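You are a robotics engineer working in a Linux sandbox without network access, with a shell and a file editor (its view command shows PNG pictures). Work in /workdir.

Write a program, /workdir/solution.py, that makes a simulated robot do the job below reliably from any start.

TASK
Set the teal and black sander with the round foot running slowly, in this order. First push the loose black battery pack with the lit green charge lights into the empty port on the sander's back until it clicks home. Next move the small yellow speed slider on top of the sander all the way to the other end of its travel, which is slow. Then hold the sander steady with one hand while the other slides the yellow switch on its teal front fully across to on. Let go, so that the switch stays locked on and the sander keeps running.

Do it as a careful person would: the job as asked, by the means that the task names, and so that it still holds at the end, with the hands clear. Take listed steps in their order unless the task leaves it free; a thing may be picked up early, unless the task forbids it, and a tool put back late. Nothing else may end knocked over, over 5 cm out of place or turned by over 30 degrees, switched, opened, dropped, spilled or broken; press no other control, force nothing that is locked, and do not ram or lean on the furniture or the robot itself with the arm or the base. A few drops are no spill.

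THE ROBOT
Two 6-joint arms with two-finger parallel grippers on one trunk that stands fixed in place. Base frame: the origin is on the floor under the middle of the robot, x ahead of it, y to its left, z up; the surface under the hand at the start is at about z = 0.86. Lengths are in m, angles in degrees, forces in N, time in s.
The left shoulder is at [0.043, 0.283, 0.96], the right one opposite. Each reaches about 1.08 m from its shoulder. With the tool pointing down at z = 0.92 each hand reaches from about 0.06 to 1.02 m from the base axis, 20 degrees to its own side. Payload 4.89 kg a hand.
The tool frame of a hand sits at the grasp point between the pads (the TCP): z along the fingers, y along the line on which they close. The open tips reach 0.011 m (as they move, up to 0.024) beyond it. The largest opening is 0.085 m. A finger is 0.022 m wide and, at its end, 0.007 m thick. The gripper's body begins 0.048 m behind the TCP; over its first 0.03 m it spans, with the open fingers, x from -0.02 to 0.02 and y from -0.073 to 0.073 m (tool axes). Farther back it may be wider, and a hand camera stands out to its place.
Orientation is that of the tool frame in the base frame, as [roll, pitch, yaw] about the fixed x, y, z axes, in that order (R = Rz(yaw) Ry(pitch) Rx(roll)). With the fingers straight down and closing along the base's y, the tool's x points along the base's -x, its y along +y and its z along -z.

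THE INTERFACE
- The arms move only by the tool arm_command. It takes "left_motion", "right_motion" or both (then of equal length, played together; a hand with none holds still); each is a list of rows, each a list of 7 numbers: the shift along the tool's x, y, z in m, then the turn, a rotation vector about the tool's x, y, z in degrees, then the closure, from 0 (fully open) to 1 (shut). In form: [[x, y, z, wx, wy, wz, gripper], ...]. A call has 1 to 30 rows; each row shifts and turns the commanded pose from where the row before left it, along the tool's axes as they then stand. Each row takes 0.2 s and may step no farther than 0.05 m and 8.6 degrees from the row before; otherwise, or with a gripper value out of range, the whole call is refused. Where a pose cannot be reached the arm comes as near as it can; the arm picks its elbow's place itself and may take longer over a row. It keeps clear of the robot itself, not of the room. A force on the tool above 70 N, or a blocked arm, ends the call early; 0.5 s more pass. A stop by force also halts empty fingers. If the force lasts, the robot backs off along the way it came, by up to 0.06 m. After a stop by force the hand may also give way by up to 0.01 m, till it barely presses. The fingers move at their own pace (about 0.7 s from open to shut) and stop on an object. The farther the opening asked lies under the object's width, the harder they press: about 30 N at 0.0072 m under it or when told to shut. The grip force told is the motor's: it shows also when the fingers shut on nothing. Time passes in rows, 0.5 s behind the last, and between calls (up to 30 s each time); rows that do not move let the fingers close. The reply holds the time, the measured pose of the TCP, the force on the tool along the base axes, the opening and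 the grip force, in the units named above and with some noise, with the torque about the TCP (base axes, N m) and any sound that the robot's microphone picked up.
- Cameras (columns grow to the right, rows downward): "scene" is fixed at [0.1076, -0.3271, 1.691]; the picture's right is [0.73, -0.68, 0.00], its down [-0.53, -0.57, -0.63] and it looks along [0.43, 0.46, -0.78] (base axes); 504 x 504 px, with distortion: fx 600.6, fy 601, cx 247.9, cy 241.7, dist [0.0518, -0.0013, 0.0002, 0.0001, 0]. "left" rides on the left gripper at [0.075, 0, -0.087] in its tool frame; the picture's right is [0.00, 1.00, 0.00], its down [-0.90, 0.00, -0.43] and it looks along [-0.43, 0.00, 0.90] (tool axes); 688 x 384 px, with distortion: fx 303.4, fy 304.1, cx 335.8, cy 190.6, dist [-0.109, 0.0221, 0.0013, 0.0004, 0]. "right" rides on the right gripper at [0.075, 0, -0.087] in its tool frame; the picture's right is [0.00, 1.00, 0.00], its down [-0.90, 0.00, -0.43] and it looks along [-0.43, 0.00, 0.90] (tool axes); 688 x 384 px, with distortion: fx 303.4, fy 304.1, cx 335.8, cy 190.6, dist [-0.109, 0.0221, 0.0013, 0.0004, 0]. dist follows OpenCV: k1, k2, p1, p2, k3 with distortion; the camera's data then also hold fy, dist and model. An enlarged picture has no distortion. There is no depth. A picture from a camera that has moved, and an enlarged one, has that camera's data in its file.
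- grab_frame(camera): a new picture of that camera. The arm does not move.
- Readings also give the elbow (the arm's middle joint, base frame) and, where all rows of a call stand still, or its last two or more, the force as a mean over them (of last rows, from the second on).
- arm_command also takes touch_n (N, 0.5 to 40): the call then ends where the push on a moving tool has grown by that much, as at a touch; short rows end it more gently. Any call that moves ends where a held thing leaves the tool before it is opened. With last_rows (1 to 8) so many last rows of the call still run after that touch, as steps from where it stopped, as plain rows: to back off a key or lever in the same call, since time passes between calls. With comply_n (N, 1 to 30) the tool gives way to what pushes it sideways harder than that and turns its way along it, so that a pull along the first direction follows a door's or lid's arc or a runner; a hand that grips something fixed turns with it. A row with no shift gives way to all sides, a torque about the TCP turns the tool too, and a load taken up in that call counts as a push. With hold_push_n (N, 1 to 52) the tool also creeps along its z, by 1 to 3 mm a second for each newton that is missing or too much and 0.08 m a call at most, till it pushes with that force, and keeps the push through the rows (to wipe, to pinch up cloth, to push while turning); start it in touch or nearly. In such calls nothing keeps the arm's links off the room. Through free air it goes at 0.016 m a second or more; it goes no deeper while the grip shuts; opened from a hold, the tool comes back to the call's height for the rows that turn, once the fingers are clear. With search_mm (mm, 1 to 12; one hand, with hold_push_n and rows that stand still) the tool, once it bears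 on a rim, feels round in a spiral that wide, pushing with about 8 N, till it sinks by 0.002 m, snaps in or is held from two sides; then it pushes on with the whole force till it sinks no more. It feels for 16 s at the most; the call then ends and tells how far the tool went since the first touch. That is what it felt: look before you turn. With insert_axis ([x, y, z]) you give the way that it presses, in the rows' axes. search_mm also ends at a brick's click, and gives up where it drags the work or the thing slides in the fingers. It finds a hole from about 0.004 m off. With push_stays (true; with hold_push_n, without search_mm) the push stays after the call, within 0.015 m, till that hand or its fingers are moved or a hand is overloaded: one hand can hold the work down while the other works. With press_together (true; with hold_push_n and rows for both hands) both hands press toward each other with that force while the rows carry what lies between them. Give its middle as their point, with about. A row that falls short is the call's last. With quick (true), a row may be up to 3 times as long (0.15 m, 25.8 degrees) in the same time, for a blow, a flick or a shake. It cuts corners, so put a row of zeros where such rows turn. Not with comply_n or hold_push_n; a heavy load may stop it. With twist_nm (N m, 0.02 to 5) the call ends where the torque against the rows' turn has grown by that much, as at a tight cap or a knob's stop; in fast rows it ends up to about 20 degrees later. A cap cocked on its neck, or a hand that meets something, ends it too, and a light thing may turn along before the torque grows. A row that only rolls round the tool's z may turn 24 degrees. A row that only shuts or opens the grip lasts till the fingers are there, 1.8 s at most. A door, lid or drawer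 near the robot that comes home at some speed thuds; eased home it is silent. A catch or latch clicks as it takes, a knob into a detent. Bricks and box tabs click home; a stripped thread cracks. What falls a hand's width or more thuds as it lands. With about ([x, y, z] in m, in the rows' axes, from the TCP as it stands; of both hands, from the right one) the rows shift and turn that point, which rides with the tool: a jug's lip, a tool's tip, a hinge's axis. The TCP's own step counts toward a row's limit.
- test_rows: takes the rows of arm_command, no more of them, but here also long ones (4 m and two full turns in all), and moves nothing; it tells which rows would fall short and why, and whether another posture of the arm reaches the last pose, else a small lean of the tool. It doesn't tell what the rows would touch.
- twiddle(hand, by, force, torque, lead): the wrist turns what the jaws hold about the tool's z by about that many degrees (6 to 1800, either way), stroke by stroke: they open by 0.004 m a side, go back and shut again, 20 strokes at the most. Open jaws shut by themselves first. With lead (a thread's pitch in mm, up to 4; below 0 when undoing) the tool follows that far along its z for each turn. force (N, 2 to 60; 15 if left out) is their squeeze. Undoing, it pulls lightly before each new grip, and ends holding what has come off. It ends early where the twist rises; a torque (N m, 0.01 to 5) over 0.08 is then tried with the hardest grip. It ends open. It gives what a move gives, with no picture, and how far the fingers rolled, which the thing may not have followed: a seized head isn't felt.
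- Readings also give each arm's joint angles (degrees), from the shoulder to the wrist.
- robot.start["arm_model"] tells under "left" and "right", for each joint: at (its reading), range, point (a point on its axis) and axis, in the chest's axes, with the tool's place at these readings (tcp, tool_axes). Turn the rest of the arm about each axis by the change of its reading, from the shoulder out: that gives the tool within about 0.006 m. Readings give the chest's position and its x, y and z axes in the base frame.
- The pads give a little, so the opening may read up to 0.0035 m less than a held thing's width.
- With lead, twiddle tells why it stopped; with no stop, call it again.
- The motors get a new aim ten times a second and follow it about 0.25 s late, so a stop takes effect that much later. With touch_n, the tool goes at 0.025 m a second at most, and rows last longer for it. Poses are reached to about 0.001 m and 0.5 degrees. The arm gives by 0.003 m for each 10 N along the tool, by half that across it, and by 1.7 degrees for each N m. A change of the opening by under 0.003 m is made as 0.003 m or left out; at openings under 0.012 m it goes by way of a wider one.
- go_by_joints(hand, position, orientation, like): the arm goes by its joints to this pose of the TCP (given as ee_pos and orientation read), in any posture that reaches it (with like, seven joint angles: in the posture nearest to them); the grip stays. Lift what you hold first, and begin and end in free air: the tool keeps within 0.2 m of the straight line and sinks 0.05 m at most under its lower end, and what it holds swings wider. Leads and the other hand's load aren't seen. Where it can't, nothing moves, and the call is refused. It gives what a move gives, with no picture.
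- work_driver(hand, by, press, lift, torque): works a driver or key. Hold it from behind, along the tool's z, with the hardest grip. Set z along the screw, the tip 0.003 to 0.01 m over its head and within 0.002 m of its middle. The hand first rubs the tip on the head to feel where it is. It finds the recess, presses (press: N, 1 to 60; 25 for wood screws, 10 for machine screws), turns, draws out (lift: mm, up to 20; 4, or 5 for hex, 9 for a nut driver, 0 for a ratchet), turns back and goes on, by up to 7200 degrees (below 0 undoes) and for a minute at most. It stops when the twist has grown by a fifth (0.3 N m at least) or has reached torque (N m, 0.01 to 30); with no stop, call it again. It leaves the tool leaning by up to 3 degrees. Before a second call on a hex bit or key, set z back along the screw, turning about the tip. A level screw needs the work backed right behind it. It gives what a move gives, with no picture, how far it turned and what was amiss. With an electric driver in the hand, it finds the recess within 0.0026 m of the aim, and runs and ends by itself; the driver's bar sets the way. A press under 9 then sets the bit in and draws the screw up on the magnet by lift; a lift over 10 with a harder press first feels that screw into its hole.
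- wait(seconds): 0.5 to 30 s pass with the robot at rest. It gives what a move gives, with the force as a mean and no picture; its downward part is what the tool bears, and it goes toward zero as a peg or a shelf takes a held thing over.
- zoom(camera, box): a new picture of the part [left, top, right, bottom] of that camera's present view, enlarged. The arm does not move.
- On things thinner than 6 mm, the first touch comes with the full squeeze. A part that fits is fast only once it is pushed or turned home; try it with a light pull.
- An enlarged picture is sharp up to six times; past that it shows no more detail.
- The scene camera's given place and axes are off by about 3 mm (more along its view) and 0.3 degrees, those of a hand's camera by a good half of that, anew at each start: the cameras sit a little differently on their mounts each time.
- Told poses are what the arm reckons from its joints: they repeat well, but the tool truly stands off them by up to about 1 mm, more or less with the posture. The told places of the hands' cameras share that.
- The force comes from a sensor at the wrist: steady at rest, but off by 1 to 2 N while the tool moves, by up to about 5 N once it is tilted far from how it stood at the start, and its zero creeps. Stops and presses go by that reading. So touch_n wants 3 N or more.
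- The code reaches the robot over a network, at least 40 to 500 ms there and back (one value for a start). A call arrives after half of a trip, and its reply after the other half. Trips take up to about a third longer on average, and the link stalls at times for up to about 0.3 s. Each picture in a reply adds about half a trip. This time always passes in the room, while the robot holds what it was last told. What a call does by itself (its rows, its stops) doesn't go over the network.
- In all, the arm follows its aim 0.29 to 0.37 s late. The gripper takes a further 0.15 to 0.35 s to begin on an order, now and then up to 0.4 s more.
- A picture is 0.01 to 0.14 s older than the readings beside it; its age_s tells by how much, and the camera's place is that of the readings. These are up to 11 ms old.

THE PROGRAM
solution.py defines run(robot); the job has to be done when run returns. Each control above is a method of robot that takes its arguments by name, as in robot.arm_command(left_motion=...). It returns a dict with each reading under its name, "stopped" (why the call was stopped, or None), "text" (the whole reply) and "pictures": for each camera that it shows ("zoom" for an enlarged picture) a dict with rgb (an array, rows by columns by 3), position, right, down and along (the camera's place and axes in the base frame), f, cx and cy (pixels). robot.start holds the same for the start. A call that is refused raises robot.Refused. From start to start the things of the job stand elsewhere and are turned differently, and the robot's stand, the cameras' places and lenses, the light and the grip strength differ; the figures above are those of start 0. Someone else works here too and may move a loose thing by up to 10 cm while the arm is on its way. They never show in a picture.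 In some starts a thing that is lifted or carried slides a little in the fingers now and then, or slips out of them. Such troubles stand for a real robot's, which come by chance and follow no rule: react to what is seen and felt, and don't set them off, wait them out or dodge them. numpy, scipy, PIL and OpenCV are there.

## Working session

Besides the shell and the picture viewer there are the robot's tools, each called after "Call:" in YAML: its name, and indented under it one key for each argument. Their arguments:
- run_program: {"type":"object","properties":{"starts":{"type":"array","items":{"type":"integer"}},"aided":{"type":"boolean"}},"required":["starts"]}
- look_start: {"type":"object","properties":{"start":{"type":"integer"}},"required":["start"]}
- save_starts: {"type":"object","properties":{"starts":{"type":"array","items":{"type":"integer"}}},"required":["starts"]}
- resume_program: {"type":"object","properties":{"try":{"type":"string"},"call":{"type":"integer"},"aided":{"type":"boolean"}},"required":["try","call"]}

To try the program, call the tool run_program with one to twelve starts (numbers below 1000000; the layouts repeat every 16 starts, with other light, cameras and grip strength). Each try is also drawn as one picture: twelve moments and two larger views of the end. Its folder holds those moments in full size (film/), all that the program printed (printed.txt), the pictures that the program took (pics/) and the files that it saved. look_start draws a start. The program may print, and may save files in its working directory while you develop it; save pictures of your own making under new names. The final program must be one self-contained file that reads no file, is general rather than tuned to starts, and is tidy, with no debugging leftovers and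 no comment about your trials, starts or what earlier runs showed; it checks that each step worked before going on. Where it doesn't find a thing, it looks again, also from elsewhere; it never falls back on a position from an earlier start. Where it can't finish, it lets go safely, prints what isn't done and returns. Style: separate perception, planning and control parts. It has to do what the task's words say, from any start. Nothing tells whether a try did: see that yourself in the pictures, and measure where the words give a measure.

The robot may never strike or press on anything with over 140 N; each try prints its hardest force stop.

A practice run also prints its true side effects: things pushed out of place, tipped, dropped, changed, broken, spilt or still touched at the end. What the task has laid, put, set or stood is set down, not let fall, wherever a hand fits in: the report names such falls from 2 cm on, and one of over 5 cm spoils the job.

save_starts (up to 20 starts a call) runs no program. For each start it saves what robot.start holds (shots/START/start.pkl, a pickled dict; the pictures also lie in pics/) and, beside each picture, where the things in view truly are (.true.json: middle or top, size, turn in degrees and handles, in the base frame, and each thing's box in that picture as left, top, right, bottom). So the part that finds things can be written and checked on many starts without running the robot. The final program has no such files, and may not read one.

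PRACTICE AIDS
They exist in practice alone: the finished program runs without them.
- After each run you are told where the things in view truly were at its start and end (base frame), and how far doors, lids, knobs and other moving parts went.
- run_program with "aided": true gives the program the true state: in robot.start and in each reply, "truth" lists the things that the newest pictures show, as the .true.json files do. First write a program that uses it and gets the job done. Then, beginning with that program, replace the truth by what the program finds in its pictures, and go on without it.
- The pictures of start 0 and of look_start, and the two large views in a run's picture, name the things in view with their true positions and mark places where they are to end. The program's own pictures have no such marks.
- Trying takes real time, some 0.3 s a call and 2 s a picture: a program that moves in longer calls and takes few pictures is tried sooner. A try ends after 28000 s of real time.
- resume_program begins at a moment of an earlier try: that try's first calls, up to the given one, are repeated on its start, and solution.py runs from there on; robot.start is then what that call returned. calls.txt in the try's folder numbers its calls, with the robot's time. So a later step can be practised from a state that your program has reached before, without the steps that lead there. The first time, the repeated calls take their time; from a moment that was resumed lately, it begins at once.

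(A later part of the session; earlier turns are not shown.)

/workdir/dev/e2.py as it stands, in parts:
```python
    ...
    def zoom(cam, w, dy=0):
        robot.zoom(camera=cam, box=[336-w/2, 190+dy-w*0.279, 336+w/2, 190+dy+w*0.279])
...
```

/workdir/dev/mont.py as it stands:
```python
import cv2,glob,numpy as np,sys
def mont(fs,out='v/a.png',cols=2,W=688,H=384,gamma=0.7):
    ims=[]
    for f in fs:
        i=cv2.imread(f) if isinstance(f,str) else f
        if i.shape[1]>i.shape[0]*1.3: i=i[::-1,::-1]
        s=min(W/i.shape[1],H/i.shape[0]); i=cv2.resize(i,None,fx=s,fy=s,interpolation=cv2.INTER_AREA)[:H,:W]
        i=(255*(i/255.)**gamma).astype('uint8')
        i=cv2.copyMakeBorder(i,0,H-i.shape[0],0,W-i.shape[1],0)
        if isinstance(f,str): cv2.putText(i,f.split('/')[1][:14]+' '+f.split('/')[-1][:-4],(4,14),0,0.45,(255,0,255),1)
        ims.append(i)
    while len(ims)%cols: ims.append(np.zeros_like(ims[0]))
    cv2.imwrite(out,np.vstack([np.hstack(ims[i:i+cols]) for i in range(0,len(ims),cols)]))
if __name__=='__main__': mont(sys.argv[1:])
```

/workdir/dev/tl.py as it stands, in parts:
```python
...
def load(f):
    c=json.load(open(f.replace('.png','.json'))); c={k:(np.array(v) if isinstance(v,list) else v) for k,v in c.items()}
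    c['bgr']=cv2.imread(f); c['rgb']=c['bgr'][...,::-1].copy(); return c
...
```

View /workdir/v/a.png

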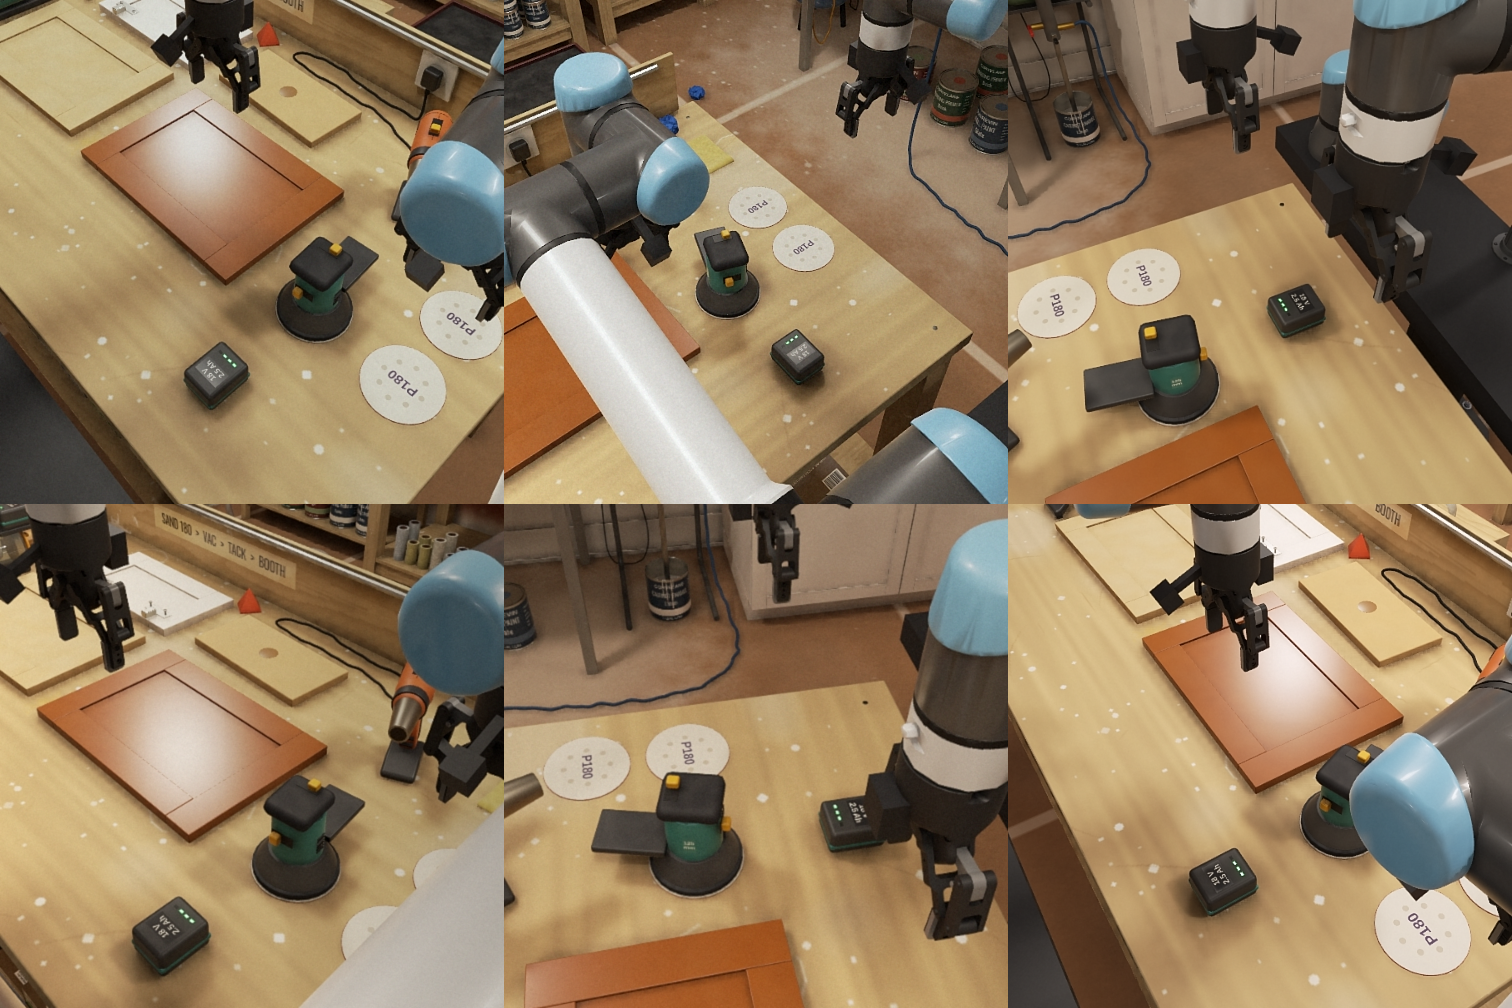

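View /workdir/v/b.png

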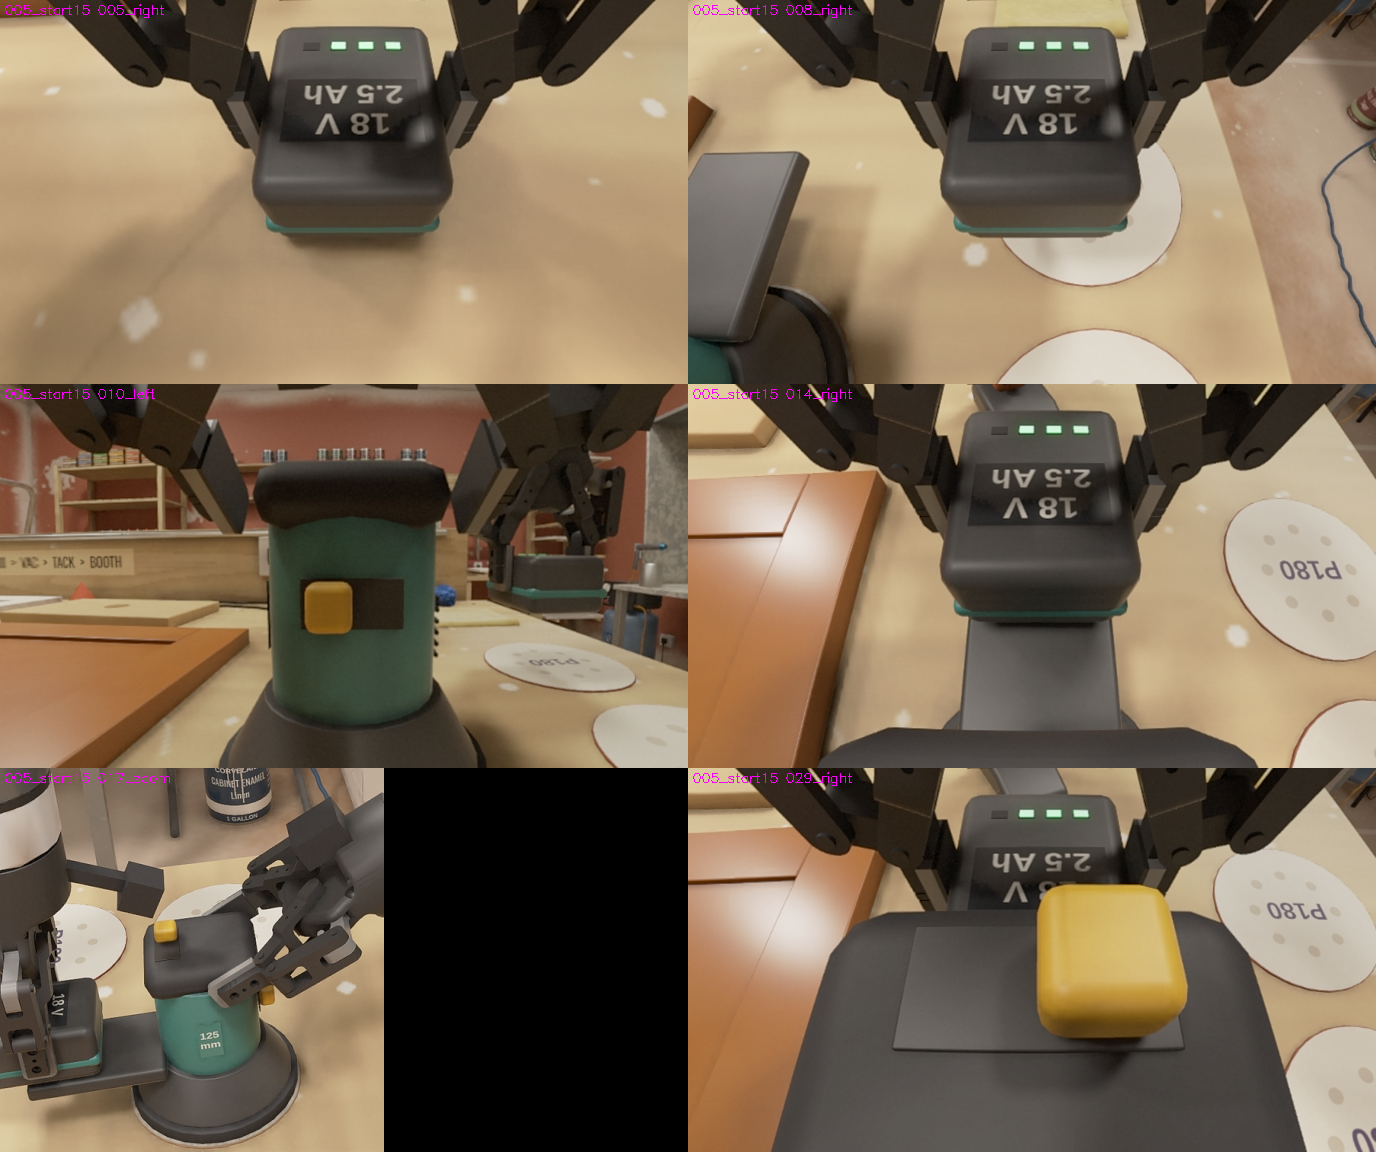

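```bash
cd /workdir; cat runs/005_start15/pics/014_right.json; echo; cat runs/005_start15/pics/017_zoom.json; echo; python3 - <<'E'
import pickle,numpy as np,json
for i in range(16):
    d=pickle.load(open(f'shots/{i}/start.pkl','rb'))
    t={}
    for c in ('scene','left','right'):
        j=json.load(open(f'shots/{i}/pics/000_{c}.true.json'))
        for x in (j['things'] if isinstance(j,dict) else j):
            if x['name'] in('sander','battery pack','used sanding disc') and abs(x['centre'][1])<0.5: t[x['name']]=(x['centre'],x['yaw'])
    print(i,d['left_ee_pos'],d['right_ee_pos'],d['right_orientation'],t)
print({k:(v if k!='rgb' else v.shape) for k,v in d['pictures']['left'].items()})
print(d.keys())
E
head -c 1500 runs/005_start15/calls.txt; ls runs/009_start15/pics runs/01[0-3]*/pics
```

```text
{"position": [0.6594, -0.0003, 1.0382], "right": [0.0002, 1.0, 0.0005], "down": [0.9025, -0.0005, 0.4306], "along": [0.4306, 0.0004, -0.9025], "f": 303.4, "cx": 335.8, "cy": 190.6, "fy": 304.1, "dist": [-0.109, 0.0221, 0.0013, 0.0004, 0], "model": "radial", "age_s": 0.023}
{"position": [0.6077, 0.6018, 1.463], "right": [-0.977, 0.2132, 0.0], "down": [0.1086, 0.4979, -0.8604], "along": [-0.1834, -0.8406, -0.5096], "f": 1405.0, "cx": 523.6, "cy": 29.6, "age_s": 0.031}
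0 [0.5643, 0.2239, 1.1577] [0.5235, -0.2004, 1.1534] [180.0, 0.0, -180.0] {'sander': ([0.583, -0.009, 0.929], -85.0), 'used sanding disc': ([0.55, -0.012, 0.861], 95.0), 'battery pack': ([0.35, 0.0, 0.882], 90.0)}
1 [0.4818, 0.287, 1.2323] [0.5239, -0.199, 1.2066] [-179.9, 0.0, -180.0] {'sander': ([0.634, 0.039, 0.929], -110.0), 'battery pack': ([0.4, 0.05, 0.882], 90.0), 'used sanding disc': ([0.603, 0.051, 0.861], 70.0)}
2 [0.4413, 0.1754, 1.2207] [0.4607, -0.1131, 1.1936] [180.0, 0.0, -180.0] {'sander': ([0.649, 0.029, 0.929], -101.0), 'battery pack': ([0.4, 0.0, 0.882], 90.0), 'used sanding disc': ([0.617, 0.035, 0.861], 79.0)}
3 [0.4442, 0.1648, 1.2068] [0.5776, -0.2716, 1.1651] [-180.0, 0.0, 180.0] {'sander': ([0.64, -0.011, 0.929], -82.0), 'battery pack': ([0.4, 0.0, 0.882], 90.0), 'used sanding disc': ([0.607, -0.016, 0.861], 98.0)}
4 [0.5005, 0.2526, 1.1442] [0.522, -0.2038, 1.1499] [180.0, 0.0, 180.0] {'sander': ([0.695, -0.009, 0.929], -106.0), 'battery pack': ([0.45, 0.0, 0.882], 90.0), 'used sanding disc': ([0.663, 0.0, 0.861], 74.0)}
5 [0.5173, 0.2155, 1.1419] [0.5199, -0.2091, 1.1478] [-180.0, 0.0, 180.0] {'sander': ([0.639, 0.067, 0.929], -70.0), 'battery pack': ([0.4, 0.05, 0.882], 90.0), 'used sanding disc': ([0.608, 0.055, 0.861], 110.0)}
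6 [0.4512, 0.1466, 1.2297] [0.5024, -0.2488, 1.221] [180.0, 0.0, -180.0] {'sander': ([0.631, 0.001, 0.929], -59.0), 'battery pack': ([0.4, 0.0, 0.882], 90.0), 'used sanding disc': ([0.603, -0.016, 0.861], 121.0)}
7 [0.5124, 0.2278, 1.2057] [0.4705, -0.3049, 1.2061] [180.0, 0.0, 180.0] {'sander': ([0.588, -0.065, 0.929], -112.0), 'battery pack': ([0.35, -0.05, 0.882], 90.0), 'used sanding disc': ([0.557, -0.053, 0.861], 68.0)}
8 [0.5141, 0.224, 1.1837] [0.495, -0.2629, 1.229] [-180.0, 0.0, 180.0] {'sander': ([0.586, -0.019, 0.929], -99.0), 'used sanding disc': ([0.553, -0.014, 0.861], 81.0), 'battery pack': ([0.35, 0.0, 0.882], 90.0)}
9 [0.5047, 0.2439, 1.224] [0.4637, -0.1002, 1.1614] [-180.0, 0.0, -180.0] {'sander': ([0.598, 0.076, 0.929], -84.0), 'battery pack': ([0.35, 0.05, 0.882], 90.0), 'used sanding disc': ([0.565, 0.073, 0.861], 96.0)}
10 [0.5001, 0.2536, 1.1996] [0.4942, -0.2644, 1.2209] [180.0, 0.0, 180.0] {'sander': ([0.642, -0.016, 0.929], -95.0), 'battery pack': ([0.4, 0.0, 0.882], 90.0), 'used sanding disc': ([0.609, -0.013, 0.861], 85.0)}
11 [0.4979, 0.2579, 1.1659] [0.5413, -0.287, 1.178] [-180.0, 0.0, -179.9] {'sander': ([0.696, -0.011, 0.929], -92.0), 'battery pack': ([0.45, 0.0, 0.882], 90.0), 'used sanding disc': ([0.663, -0.01, 0.861], 88.0)}
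12 [0.5057, 0.2418, 1.1755] [0.4355, -0.1885, 1.236] [180.0, 0.1, -180.0] {'sander': ([0.603, 0.0, 0.929], -90.0), 'used sanding disc': ([0.57, 0.0, 0.861], 90.0), 'battery pack': ([0.35, 0.0, 0.882], 90.0)}
13 [0.5399, 0.2779, 1.1871] [0.442, -0.1731, 1.2369] [180.0, 0.1, -180.0] {'sander': ([0.634, 0.036, 0.929], -111.0), 'used sanding disc': ([0.603, 0.048, 0.861], 69.0), 'battery pack': ([0.4, 0.05, 0.882], 90.0)}
14 [0.5938, 0.2747, 1.1673] [0.5728, -0.2443, 1.1467] [-180.0, 0.0, -180.0] {'sander': ([0.653, 0.0, 0.929], -90.0), 'used sanding disc': ([0.62, 0.0, 0.861], 90.0), 'battery pack': ([0.4, 0.0, 0.882], 90.0)}
15 [0.5316, 0.1775, 1.1493] [0.513, -0.225, 1.2069] [180.0, 0.0, 180.0] {'sander': ([0.653, 0.0, 0.929], -90.0), 'battery pack': ([0.4, 0.0, 0.882], 90.0), 'used sanding disc': ([0.62, 0.0, 0.861], 90.0)}
{'position': array([0.4567, 0.177 , 1.2372]), 'right': array([ 5.e-04,  1.e+00, -4.e-04]), 'down': array([ 9.026e-01, -3.000e-04,  4.305e-01]), 'along': array([ 4.305e-01, -6.000e-04, -9.026e-01]), 'f': 303.4, 'cx': 335.8, 'cy': 190.6, 'fy': 304.1, 'dist': array([-0.109 ,  0.0221,  0.0013,  0.0004,  0.    ]), 'model': 'radial', 'age_s': 0.022, 'rgb': (384, 688, 3)}
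dict_keys(['stopped', 'text', 't', 'left_ee_pos', 'left_orientation', 'left_contact_force', 'left_torque', 'left_opening', 'left_grasp_force', 'left_joint angles', 'left_elbow', 'right_ee_pos', 'right_orientation', 'right_contact_force', 'right_torque', 'right_opening', 'right_grasp_force', 'right_joint angles', 'right_elbow', 'chest position', 'chest axes', 'pictures', 'arm_model'])
1 0.2 s grab_frame
2 3.9 s arm_command
3 6.1 s arm_command
4 6.4 s grab_frame
5 11.9 s arm_command
6 12.2 s grab_frame
7 16.2 s arm_command
8 16.5 s grab_frame
9 18.9 s arm_command
10 21.7 s arm_command
11 21.9 s grab_frame
12 25.0 s arm_command
13 25.3 s zoom
14 27.5 s arm_command
15 29.5 s arm_command
16 31.5 s arm_command
17 33.4 s arm_command
18 35.5 s arm_command
19 37.6 s arm_command
20 39.6 s arm_command
21 41.6 s arm_command
22 41.9 s zoom
23 42.3 s grab_frame
runs/009_start15/pics:
038_right.json
038_right.png
040_right.json
040_right.png
041_zoom.json
041_zoom.png
053_right.json
053_right.png
055_right.json
055_right.png
063_left.json
063_left.png
066_left.json
066_left.png
067_zoom.json
067_zoom.png
081_left.json
081_left.png
083_left.json
083_left.png
089_left.json
089_left.png
091_left.json
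091_left.png

runs/010_start15/pics:
068_zoom.json
068_zoom.png
086_zoom.json
086_zoom.png
087_zoom.json
087_zoom.png
108_zoom.json
108_zoom.png
109_zoom.json
109_zoom.png

runs/011_start14/pics:
000_left.json
000_left.png
000_right.json
000_right.png
000_scene.json
000_scene.png
022_scene.json
022_scene.png

runs/012_start14/pics:
027_scene.json
027_scene.png

runs/013_start14/pics:
070_scene.json
070_scene.png
```

```bash
cd /workdir; python3 - <<'E'
import sys,glob; sys.path.insert(0,'/workdir/dev')
from mont import mont
fs=sorted(glob.glob('runs/002_start15/pics/*zoom.png'))
mont(fs[:8],out='v/a.png')
E
```

```text
(no output)
```

View /workdir/v/a.png

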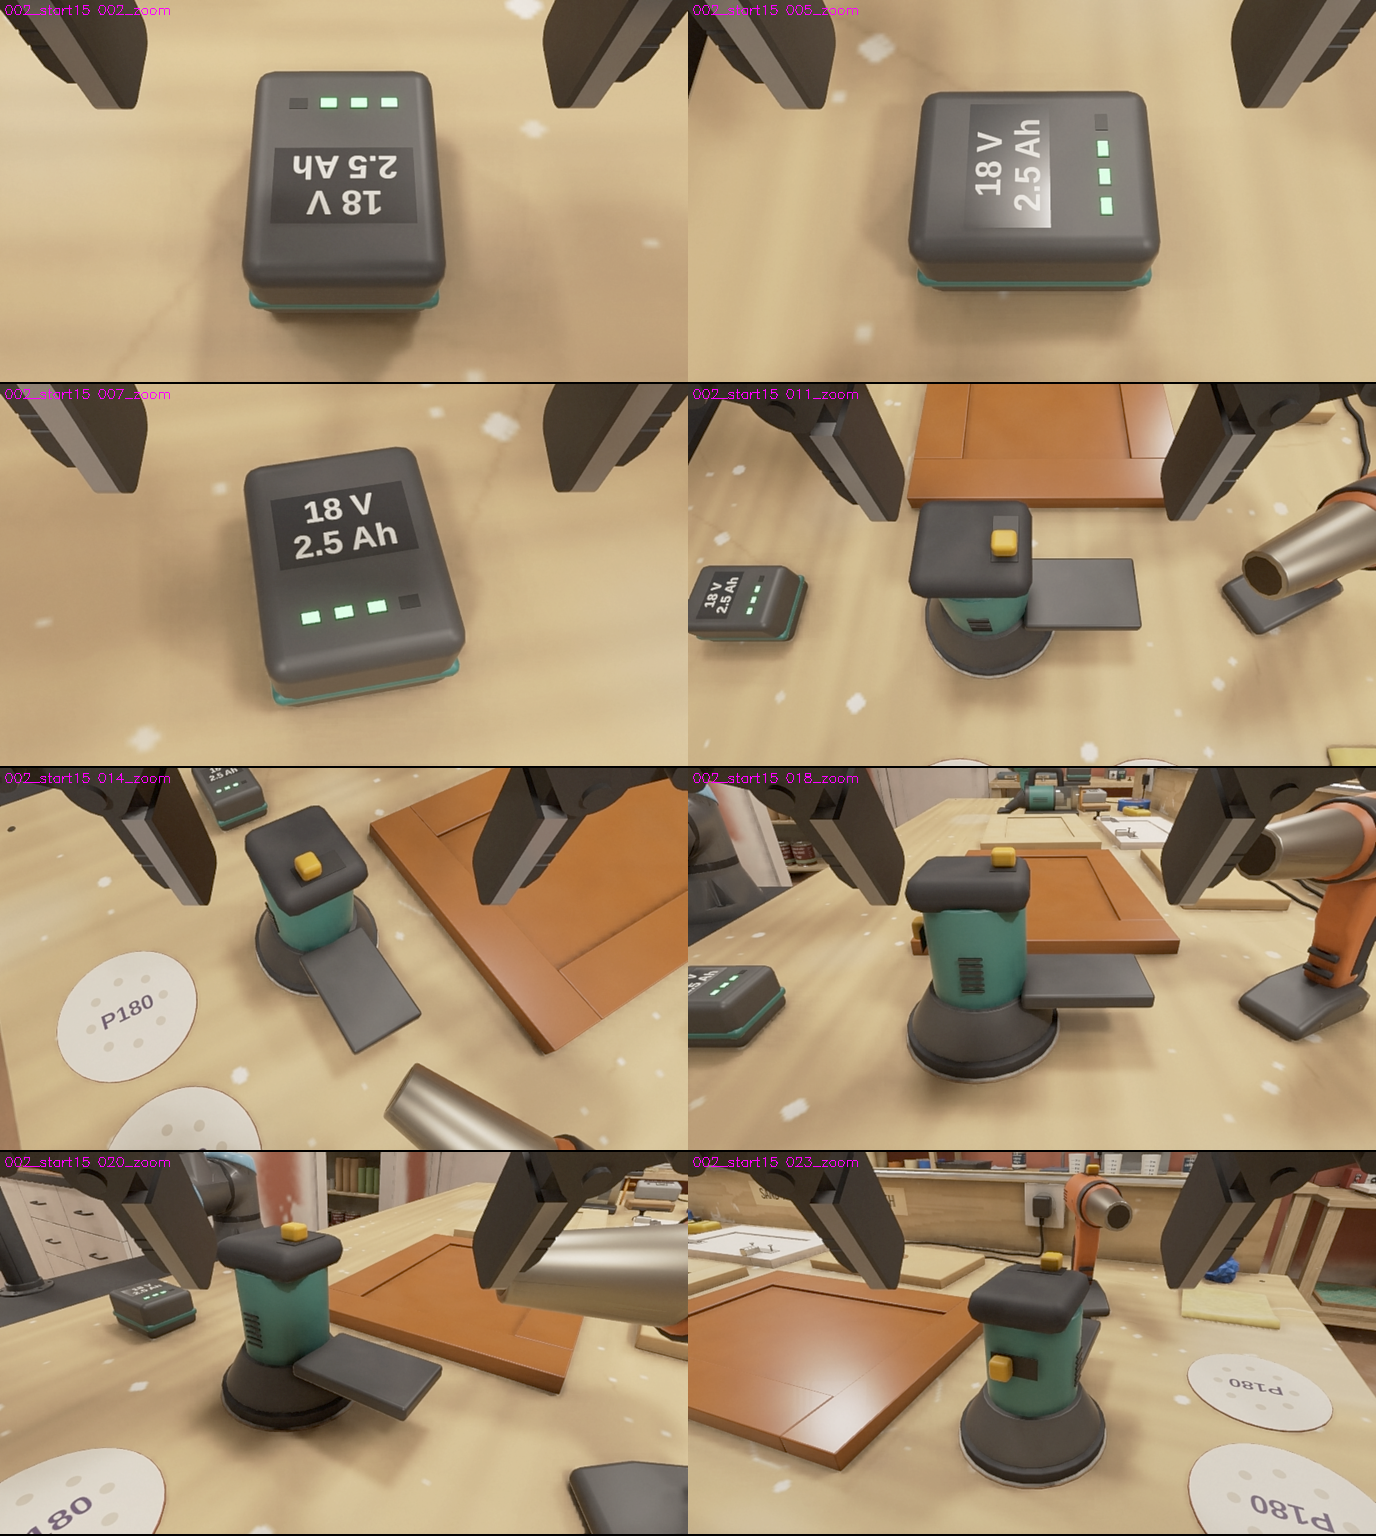

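```bash
cd /workdir; mkdir -p src; cat > src/a_head.py <<'E'
"""Set the sander running slowly: seat its battery, set the speed slider, switch it on.

Perception fits models of the sander and the battery to their outlines in the hand cameras'
pictures, planning turns the fitted poses into hand poses, and control carries the steps out
and checks each one by sound, force and sight.
"""
import itertools
import math
from dataclasses import dataclass, field, replace

import cv2
import numpy as np
from scipy.spatial import ConvexHull
from scipy.spatial.transform import Rotation

HANDS = ("left", "right")
BENCH_Z = 0.86
FULL_OPENING = 0.085


# ======================================================================================
# Geometry
# ======================================================================================

def turn(axis, degrees):
    return Rotation.from_euler(axis, degrees, degrees=True).as_matrix()


def wrap(degrees):
    return (degrees + 180.0) % 360.0 - 180.0


class Pose:
    """A rigid frame, given by its origin p and its axes R."""

    def __init__(self, p, R=np.eye(3)):
        self.p, self.R = np.array(p, float), np.array(R, float)

    def __matmul__(self, other):
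        return Pose(self.at(other.p), self.R @ other.R)

    def at(self, points):
        return self.p + np.asarray(points) @ self.R.T

    def local(self, points):
        return (np.asarray(points) - self.p) @ self.R

    def inverse(self):
        return Pose(-self.p @ self.R, self.R.T)

    def shifted(self, x=0.0, y=0.0, z=0.0):
        """The frame moved along its own axes."""
        return Pose(self.at([x, y, z]), self.R)

    def raised(self, height):
        return Pose(self.p + [0.0, 0.0, height], self.R)

    def gap(self, other):
        """Distance in m and angle in degrees to another frame."""
        angle = Rotation.from_matrix(self.R.T @ other.R).magnitude()
        return float(np.linalg.norm(other.p - self.p)), math.degrees(angle)

    @property
    def yaw(self):
        return math.degrees(math.atan2(self.R[1, 0], self.R[0, 0]))


E
cat > src/b_percep.py <<'E'
# ======================================================================================
# Perception: models
# ======================================================================================

class Solid:
    """A convex part of one colour. A knob moves along its thing's y axis."""

    def __init__(self, colour, points, knob=None):
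        hull = ConvexHull(points)
        self.colour, self.knob = colour, knob
        self.corners = points[hull.vertices]
        self.planes = np.unique(hull.equations.round(6), axis=0)

    def reach_of(self, origin, rays):
        """How far each ray runs before it enters the solid; infinite where it misses."""
        slope = rays @ self.planes[:, :3].T
        slope[np.abs(slope) < 1e-9] = 1e-9
        runs = -(self.planes[:, :3] @ origin + self.planes[:, 3]) / slope
        enter = np.where(slope < 0, runs, -np.inf).max(axis=1)
        leave = np.where(slope > 0, runs, np.inf).min(axis=1)
        return np.where((enter < leave) & (leave > 0), enter, np.inf)


def box(centre, size, radius=0.0):
    """Corner points of a box whose edges are rounded by the radius."""
    ways = np.array(list(itertools.product((0.0, 0.5, 1.0), repeat=3))[1:])
    ways /= np.linalg.norm(ways, axis=1, keepdims=True)
    octant = np.array(size) / 2 - radius + radius * ways
    return np.vstack([octant * signs for signs in itertools.product((-1, 1), repeat=3)]) + centre


def round_part(*rings):
    """Corner points of an upright body of revolution, from (radius, height) pairs."""
    angles = np.linspace(0, 2 * np.pi, 40, endpoint=False)
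    return np.vstack([np.c_[r * np.cos(angles), r * np.sin(angles), np.full(40, z)]
                      for r, z in rings])


# The sander's frame: origin on the bench under the foot, x towards its back, z up.
SLIDER, SWITCH = 0, 1
KNOB_PLACES = np.array([[0.022, 0.0, 0.142], [-0.042, 0.0, 0.087]])
KNOB_TRAVEL = 0.014
CAP_CENTRE = np.array([0.0, 0.0, 0.124])
CAP_SIZE = np.array([0.080, 0.072, 0.024])
SEAT = Pose([0.085, 0.0, 0.074])
SANDER = [
    Solid("black", round_part((0.0615, 0.002), (0.0615, 0.012))),
    Solid("black", round_part((0.058, 0.014), (0.038, 0.045))),
    Solid("teal", round_part((0.036, 0.045), (0.036, 0.112))),
    Solid("black", box(CAP_CENTRE, CAP_SIZE, 0.010)),
    Solid("black", box([0.0805, 0.0, 0.047], [0.093, 0.062, 0.010], 0.002)),
    Solid("yellow", box(KNOB_PLACES[SLIDER], [0.016, 0.016, 0.012], 0.003), SLIDER),
    Solid("yellow", box(KNOB_PLACES[SWITCH], [0.012, 0.016, 0.016], 0.003), SWITCH),
]

# The battery's frame: origin in its middle, x towards the lights, z up.
BATTERY_SIZE = np.array([0.078, 0.062, 0.044])
LIGHTS = np.array([[0.0225, y, 0.0222] for y in (-0.015, -0.005, 0.005)])
BATTERY = [
    Solid("black", box([0.0, 0.0, 0.0], BATTERY_SIZE, 0.006)),
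    Solid("teal", box([0.0, 0.0, -0.0075], [0.079, 0.063, 0.005], 0.002)),
    *[Solid("green", box(light, [0.004, 0.006, 0.0006])) for light in LIGHTS],
]


@dataclass
class Thing:
    """A model at a pose, with its knobs' places and how well the pictures bear it out."""
    solids: list
    pose: Pose
    knobs: np.ndarray = field(default_factory=lambda: np.zeros(2))
    support: float = 0.0
    knobs_seen: tuple = (False, False)

    def parts(self):
        return [(solid, self.pose if solid.knob is None
                 else self.pose.shifted(y=self.knobs[solid.knob])) for solid in self.solids]


def gripper_at(pose, opening):
    """The parts of a gripper that may hide something."""
    tip = 0.026 - 0.013 * (opening / FULL_OPENING) ** 2
    shapes = [box([0.0, 0.0, -0.16], [0.08, 0.09, 0.24])]
    for side in (-1, 1):
        pad = box([0.0, side * (opening / 2 + 0.007), tip - 0.024], [0.025, 0.017, 0.048])
        joint = box([0.0, side * (opening / 2 + 0.019), tip - 0.050], [0.042, 0.034, 0.026])
        root = box([0.0, side * 0.042, -0.075], [0.042, 0.066, 0.030])
        shapes += [pad, np.vstack([joint, root])]
    return Thing([Solid("hidden", shape) for shape in shapes], pose)


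# ======================================================================================
# Perception: pictures and outline fitting
# ======================================================================================

# Weights on red, green and blue whose sum rises from the first colour to the second.
CONTRASTS = {
    ("black", "bench"): (1.0, 0.0, -0.5), ("teal", "bench"): (1.0, 0.0, -0.5),
    ("black", "teal"): (-1.5, 1.5, 0.0), ("black", "green"): (0.0, 0.6, 0.0),
    ("black", "yellow"): (0.7, 0.0, -0.7), ("teal", "yellow"): (0.7, 0.0, -0.7),
    ("yellow", "bench"): (-0.4, 0.0, 1.0),
}
CONTRASTS.update({(b, a): tuple(-w for w in weights) for (a, b), weights in CONTRASTS.items()})


class View:
    """A picture with its camera, and the other things that are known to stand in it."""

    def __init__(self, picture, others=()):
        rgb = np.asarray(picture["rgb"], np.float32)
        self.rgb = rgb / max(float(np.percentile(rgb[..., 0], 80)), 30.0)
        axes = np.array([picture["right"], picture["down"], picture["along"]], float).T
        self.camera = Pose(picture["position"], axes)
        self.focal = np.array([picture["f"], picture.get("fy", picture["f"])], float)
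        self.centre = np.array([picture["cx"], picture["cy"]], float)
        self.lens = np.array(picture.get("dist", np.zeros(5)), float)
        self.size = np.array(rgb.shape[1::-1])
        self.others = list(others)

    def pixels(self, points):
        seen = self.camera.local(points)
        depth = np.maximum(seen[..., 2], 1e-3)
        x, y = np.clip(seen[..., 0] / depth, -2, 2), np.clip(seen[..., 1] / depth, -2, 2)
        k1, k2, p1, p2, k3 = self.lens
        r = x * x + y * y
        gain = 1 + r * (k1 + r * (k2 + r * k3))
        bent = np.stack([x * gain + 2 * p1 * x * y + p2 * (r + 2 * x * x),
                         y * gain + 2 * p2 * x * y + p1 * (r + 2 * y * y)], axis=-1)
        return bent * self.focal + self.centre

    def rays(self, pixels):
        flat = ((np.asarray(pixels, float) - self.centre) / self.focal).reshape(-1, 1, 2)
        flat = cv2.undistortPoints(flat, np.eye(3), self.lens).reshape(-1, 2)
        return np.c_[flat, np.ones(len(flat))] @ self.camera.R.T

    def on_level(self, pixel, height):
        ray = self.rays(pixel)[0]
        return self.camera.p + ray * (height - self.camera.p[2]) / min(ray[2], -1e-3)

    def holds(self, pixels, margin=4):
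        return np.all((pixels > margin) & (pixels < self.size - 1 - margin), axis=-1)

    def colours(self, pixels):
        return cv2.remap(self.rgb, pixels.astype(np.float32), None, cv2.INTER_LINEAR,
                         borderMode=cv2.BORDER_REPLICATE)

    def nearest_part(self, parts, pixels):
        """For each pixel the number of the part that it shows, or -1."""
        rays = self.rays(pixels)
        runs = np.array([solid.reach_of(pose.local(self.camera.p), rays @ pose.R)
                         for solid, pose in parts])
        return np.where(np.isfinite(runs.min(axis=0)), runs.argmin(axis=0), -1)


def outline(view, corners):
    """Evenly spaced points on a convex part's outline, and the outward normals in the picture."""
    seen = view.camera.local(corners)
    seen = seen[seen[:, 2] > 0.008]
    if len(seen) < 4:
        return np.zeros((0, 3)), np.zeros((0, 2))
    flat = np.c_[seen[:, :2], np.ones(len(seen))] / seen[:, 2:]
    ring = cv2.convexHull(flat[:, :2].astype(np.float32) * 1000, returnPoints=False).ravel()
    ring = flat[np.r_[ring, ring[0]]]
    run = np.r_[0, np.cumsum(np.linalg.norm(np.diff(ring[:, :2], axis=0), axis=1))]
    length = run[-1] * view.focal[0]
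    stations = np.linspace(0, run[-1], int(np.clip(length / 4, 12, 2.5 * length ** 0.5 + 60)), False)

    def points_at(places):
        x, y, nearness = (np.interp(places, run, column, period=run[-1]) for column in ring.T)
        return view.camera.at(np.c_[x, y, np.ones(len(x))] / nearness[:, None])

    half_pixel = 0.5 / view.focal[0]
    along = view.pixels(points_at(stations + half_pixel)) - view.pixels(points_at(stations - half_pixel))
    normals = np.c_[along[:, 1], -along[:, 0]]
    return points_at(stations), normals / (np.linalg.norm(normals, axis=1, keepdims=True) + 1e-9)


def visible_edges(view, thing):
    """The outline points that should show as an edge: points, normals, contrasts and knobs."""
    own = thing.parts()
    parts = own + [part for other in view.others for part in other.parts()]
    outlines = [outline(view, pose.at(solid.corners)) for solid, pose in own]
    owner = np.concatenate([np.full(len(points), n) for n, (points, _) in enumerate(outlines)])
    points, normals = (np.vstack(column) for column in zip(*outlines))
    pixels = view.pixels(points)
    keep = view.holds(pixels)
    owner, points, normals, pixels = owner[keep], points[keep], normals[keep], pixels[keep]
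    if not len(points):
        return points, normals, np.zeros((0, 3)), owner
    inside = view.nearest_part(parts, pixels - 0.7 * normals)
    outside = view.nearest_part(parts, pixels + 2.5 * normals)
    colours = [solid.colour for solid, _ in parts] + ["bench"]
    contrasts = np.array([CONTRASTS.get((colours[a], colours[b]), (0, 0, 0))
                          for a, b in zip(inside, outside)])
    keep = (inside == owner) & contrasts.any(axis=1)
    knobs = np.array([-1 if solid.knob is None else solid.knob for solid, _ in own])[owner]
    return points[keep], normals[keep], contrasts[keep], knobs[keep]


def measure_edges(view, thing, reach):
    """Look for each expected edge within about `reach` metres of it.

    Gives how each edge would move with the thing's eight freedoms, how far off it was found
    (both in pixels), whether it is a clear edge, and the knob that it belongs to.
    """
    points, normals, contrasts, knobs = visible_edges(view, thing)
    if not len(points):
        return np.zeros((0, 8)), np.zeros(0), np.zeros(0, bool), knobs
    pixels = view.pixels(points)
    window = np.clip(reach * view.focal[0] / view.camera.local(points)[:, 2], 2.0, 30.0)
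    offsets = np.arange(-44.0, 45.0)
    samples = view.colours(pixels[:, None] + offsets[:, None] * normals[:, None])
    profile = np.einsum("nkc,nc->nk", samples, contrasts)
    rise = cv2.filter2D(profile, -1, np.array([[-0.5, -1.0, 0.0, 1.0, 0.5]]) / 1.5)
    peaks = (rise[:, 1:-1] >= rise[:, :-2]) & (rise[:, 1:-1] > rise[:, 2:])
    merit = rise[:, 1:-1] * peaks * np.exp(-0.5 * (offsets[1:-1] / window[:, None]) ** 2)
    best, rows = merit.argmax(axis=1) + 1, np.arange(len(points))
    before, peak, after = (rise[rows, best + k] for k in (-1, 0, 1))
    gaps = offsets[best] + 0.5 * (before - after) / np.minimum(before - 2 * peak + after, -1e-6)
    clear = (peak > 0.06) & (np.abs(gaps) < 2.5 * window)

    axes = thing.pose.R.T
    motions = [np.tile(axis, (len(points), 1)) for axis in axes]
    motions += [np.cross(axis, points - thing.pose.p) for axis in axes]
    motions += [np.outer(knobs == knob, axes[1]) for knob in (SLIDER, SWITCH)]
    rates = [((view.pixels(points + 1e-5 * motion) - pixels) * normals).sum(axis=1) / 1e-5
             for motion in motions]
    return np.array(rates).T, gaps, clear, knobs


def fit(thing, views, spread, reaches=(0.008, 0.005, 0.003, 0.0015, 0.001, 0.001)):
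    """Move the thing till its outline lies on the pictures' edges.

    `spread` tells how far each freedom (shifts and turns in the thing's own axes, then the two
    knobs) is likely to be off; zero keeps it fixed.
    """
    stiffness = 1 / np.maximum(np.array(spread, float), 1e-7) ** 2
    moved = np.zeros(8)
    for reach in reaches:
        measured = [measure_edges(view, thing, reach) for view in views]
        rates, gaps, clear, knobs = (np.concatenate(column) for column in zip(*measured))
        if clear.sum() < 20:
            return replace(thing, support=0.0, knobs_seen=(False, False))
        step = np.zeros(8)
        for round_number in range(8):
            misses = gaps - rates @ step
            scale = max(1.0, 2.5 * np.median(np.abs(misses[clear]))) * max(1, 3 - round_number)
            weights = clear / (1 + (misses / scale) ** 2) ** 2 / scale ** 2 / 4
            step = np.linalg.solve((rates.T * weights) @ rates + np.diag(stiffness),
                                   (rates.T * weights) @ gaps - stiffness * moved)
        moved += step
        change = Pose(step[:3], Rotation.from_rotvec(step[3:6]).as_matrix())
        thing = replace(thing, pose=thing.pose @ change, knobs=thing.knobs + step[6:])
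    tolerance = np.maximum(1.5, 0.0007 * np.linalg.norm(rates[:, :3], axis=1))
    matched = clear & (np.abs(gaps - rates @ step) < tolerance)
    sideways = np.abs(rates[:, 6:]) > 0.5 * np.linalg.norm(rates[:, :3], axis=1, keepdims=True)
    knobs_seen = tuple(bool(matched[edges].sum() >= max(3, 0.5 * edges.sum())) for edges in sideways.T)
    return replace(thing, support=float(matched.sum() / (len(matched) + 10)), knobs_seen=knobs_seen)


E
cat > dev/pv.py <<'E'
import sys; sys.path.insert(0,'/workdir/dev')
from tl import load
import numpy as np, cv2
exec(open('/workdir/src/a_head.py').read()+open('/workdir/src/b_percep.py').read())
def hand_of(c):
    Rc=np.array([c['right'],c['down'],c['along']]).T
    M=np.array([[0,1,0],[-0.9026,0,-0.4305],[-0.4305,0,0.9026]]).T
    R=Rc@M.T
    return Pose(c['position']-R@[0.075,0,-0.087],R)
def draw(view,things,s=2,flip=True):
    im=np.clip(view.rgb*200,0,255); im=(255*(im/255)**0.7).astype('uint8')[...,::-1]
    im=cv2.resize(im,None,fx=s,fy=s,interpolation=cv2.INTER_CUBIC)
    for o in view.others:
        for so,po in o.parts():
            P,n=outline(view,po.at(so.corners))
            for q in view.pixels(P): cv2.circle(im,tuple(np.int32((q+.5)*s)),1,(255,120,0),-1)
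    for t in things:
        P,n,_,_=visible_edges(view,t); r,g,c,k=measure_edges(view,t,0.001)
        for q,gg,cc,nn in zip(view.pixels(P),g,c,n):
            col=(0,255,0) if cc and abs(gg)<0.7 else (0,255,255) if cc and abs(gg)<1.5 else (0,0,255)
            cv2.circle(im,tuple(np.int32((q+.5)*s)),1 if s<3 else 2,col,-1)
    return im[::-1,::-1].copy() if flip else im
def desc(t): return f"p {np.round(t.pose.p,4)} yaw {t.pose.yaw:.2f} knobs {np.round(t.knobs,4)} {t.knobs_seen} sup {t.support:.2f}"
E
cat > dev/t1.py <<'E'
from pv import *
import glob,time
ims=[]
for f in sorted(glob.glob('runs/002_start15/pics/*zoom.png')):
    c=load(f); v=View(c,[gripper_at(hand_of(c),0.085)])
    t0=time.time()
    if f[-12:-9]<'010': t=fit(Thing(BATTERY,Pose([0.4,0,0.882])),[v],[.02,.02,.01,0,0,.3,0,0])
    else: t=fit(Thing(SANDER,Pose([0.62,0,0.86]),np.array([-.007,.007])),[v],[.02,.02,.01,0,0,.3,.005,.005])
    print(f,desc(t),round(time.time()-t0,2)); ims.append(draw(v,[t],1))
cv2.imwrite('v/a.png',np.vstack([np.hstack(ims[i:i+2]) for i in range(0,8,2)]))
E
python3 dev/t1.py
```

```text
runs/002_start15/pics/002_zoom.png p [ 3.985e-01 -8.000e-04  8.810e-01] yaw 0.00 knobs [0. 0.] (False, False) sup 0.80 0.04
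runs/002_start15/pics/005_zoom.png p [ 0.4006 -0.0017  0.8807] yaw 0.07 knobs [0. 0.] (False, False) sup 0.89 0.04
runs/002_start15/pics/007_zoom.png p [4.012e-01 1.000e-04 8.808e-01] yaw 0.00 knobs [0. 0.] (False, False) sup 0.84 0.04
runs/002_start15/pics/011_zoom.png p [ 0.6214 -0.0019  0.8589] yaw -0.37 knobs [-0.0064  0.007 ] (False, False) sup 0.64 0.07
runs/002_start15/pics/014_zoom.png p [ 6.233e-01 -3.000e-04  8.647e-01] yaw -0.61 knobs [-0.007  0.007] (False, False) sup 0.77 0.07
runs/002_start15/pics/018_zoom.png p [ 0.6206 -0.002   0.8591] yaw -1.92 knobs [-0.007   0.0067] (False, False) sup 0.70 0.07
runs/002_start15/pics/020_zoom.png p [ 0.6229 -0.0016  0.8599] yaw -1.34 knobs [-0.007  0.007] (False, False) sup 0.74 0.07
runs/002_start15/pics/023_zoom.png p [ 0.6198 -0.0016  0.8577] yaw -0.74 knobs [-0.0058  0.0081] (False, True) sup 0.66 0.07
```

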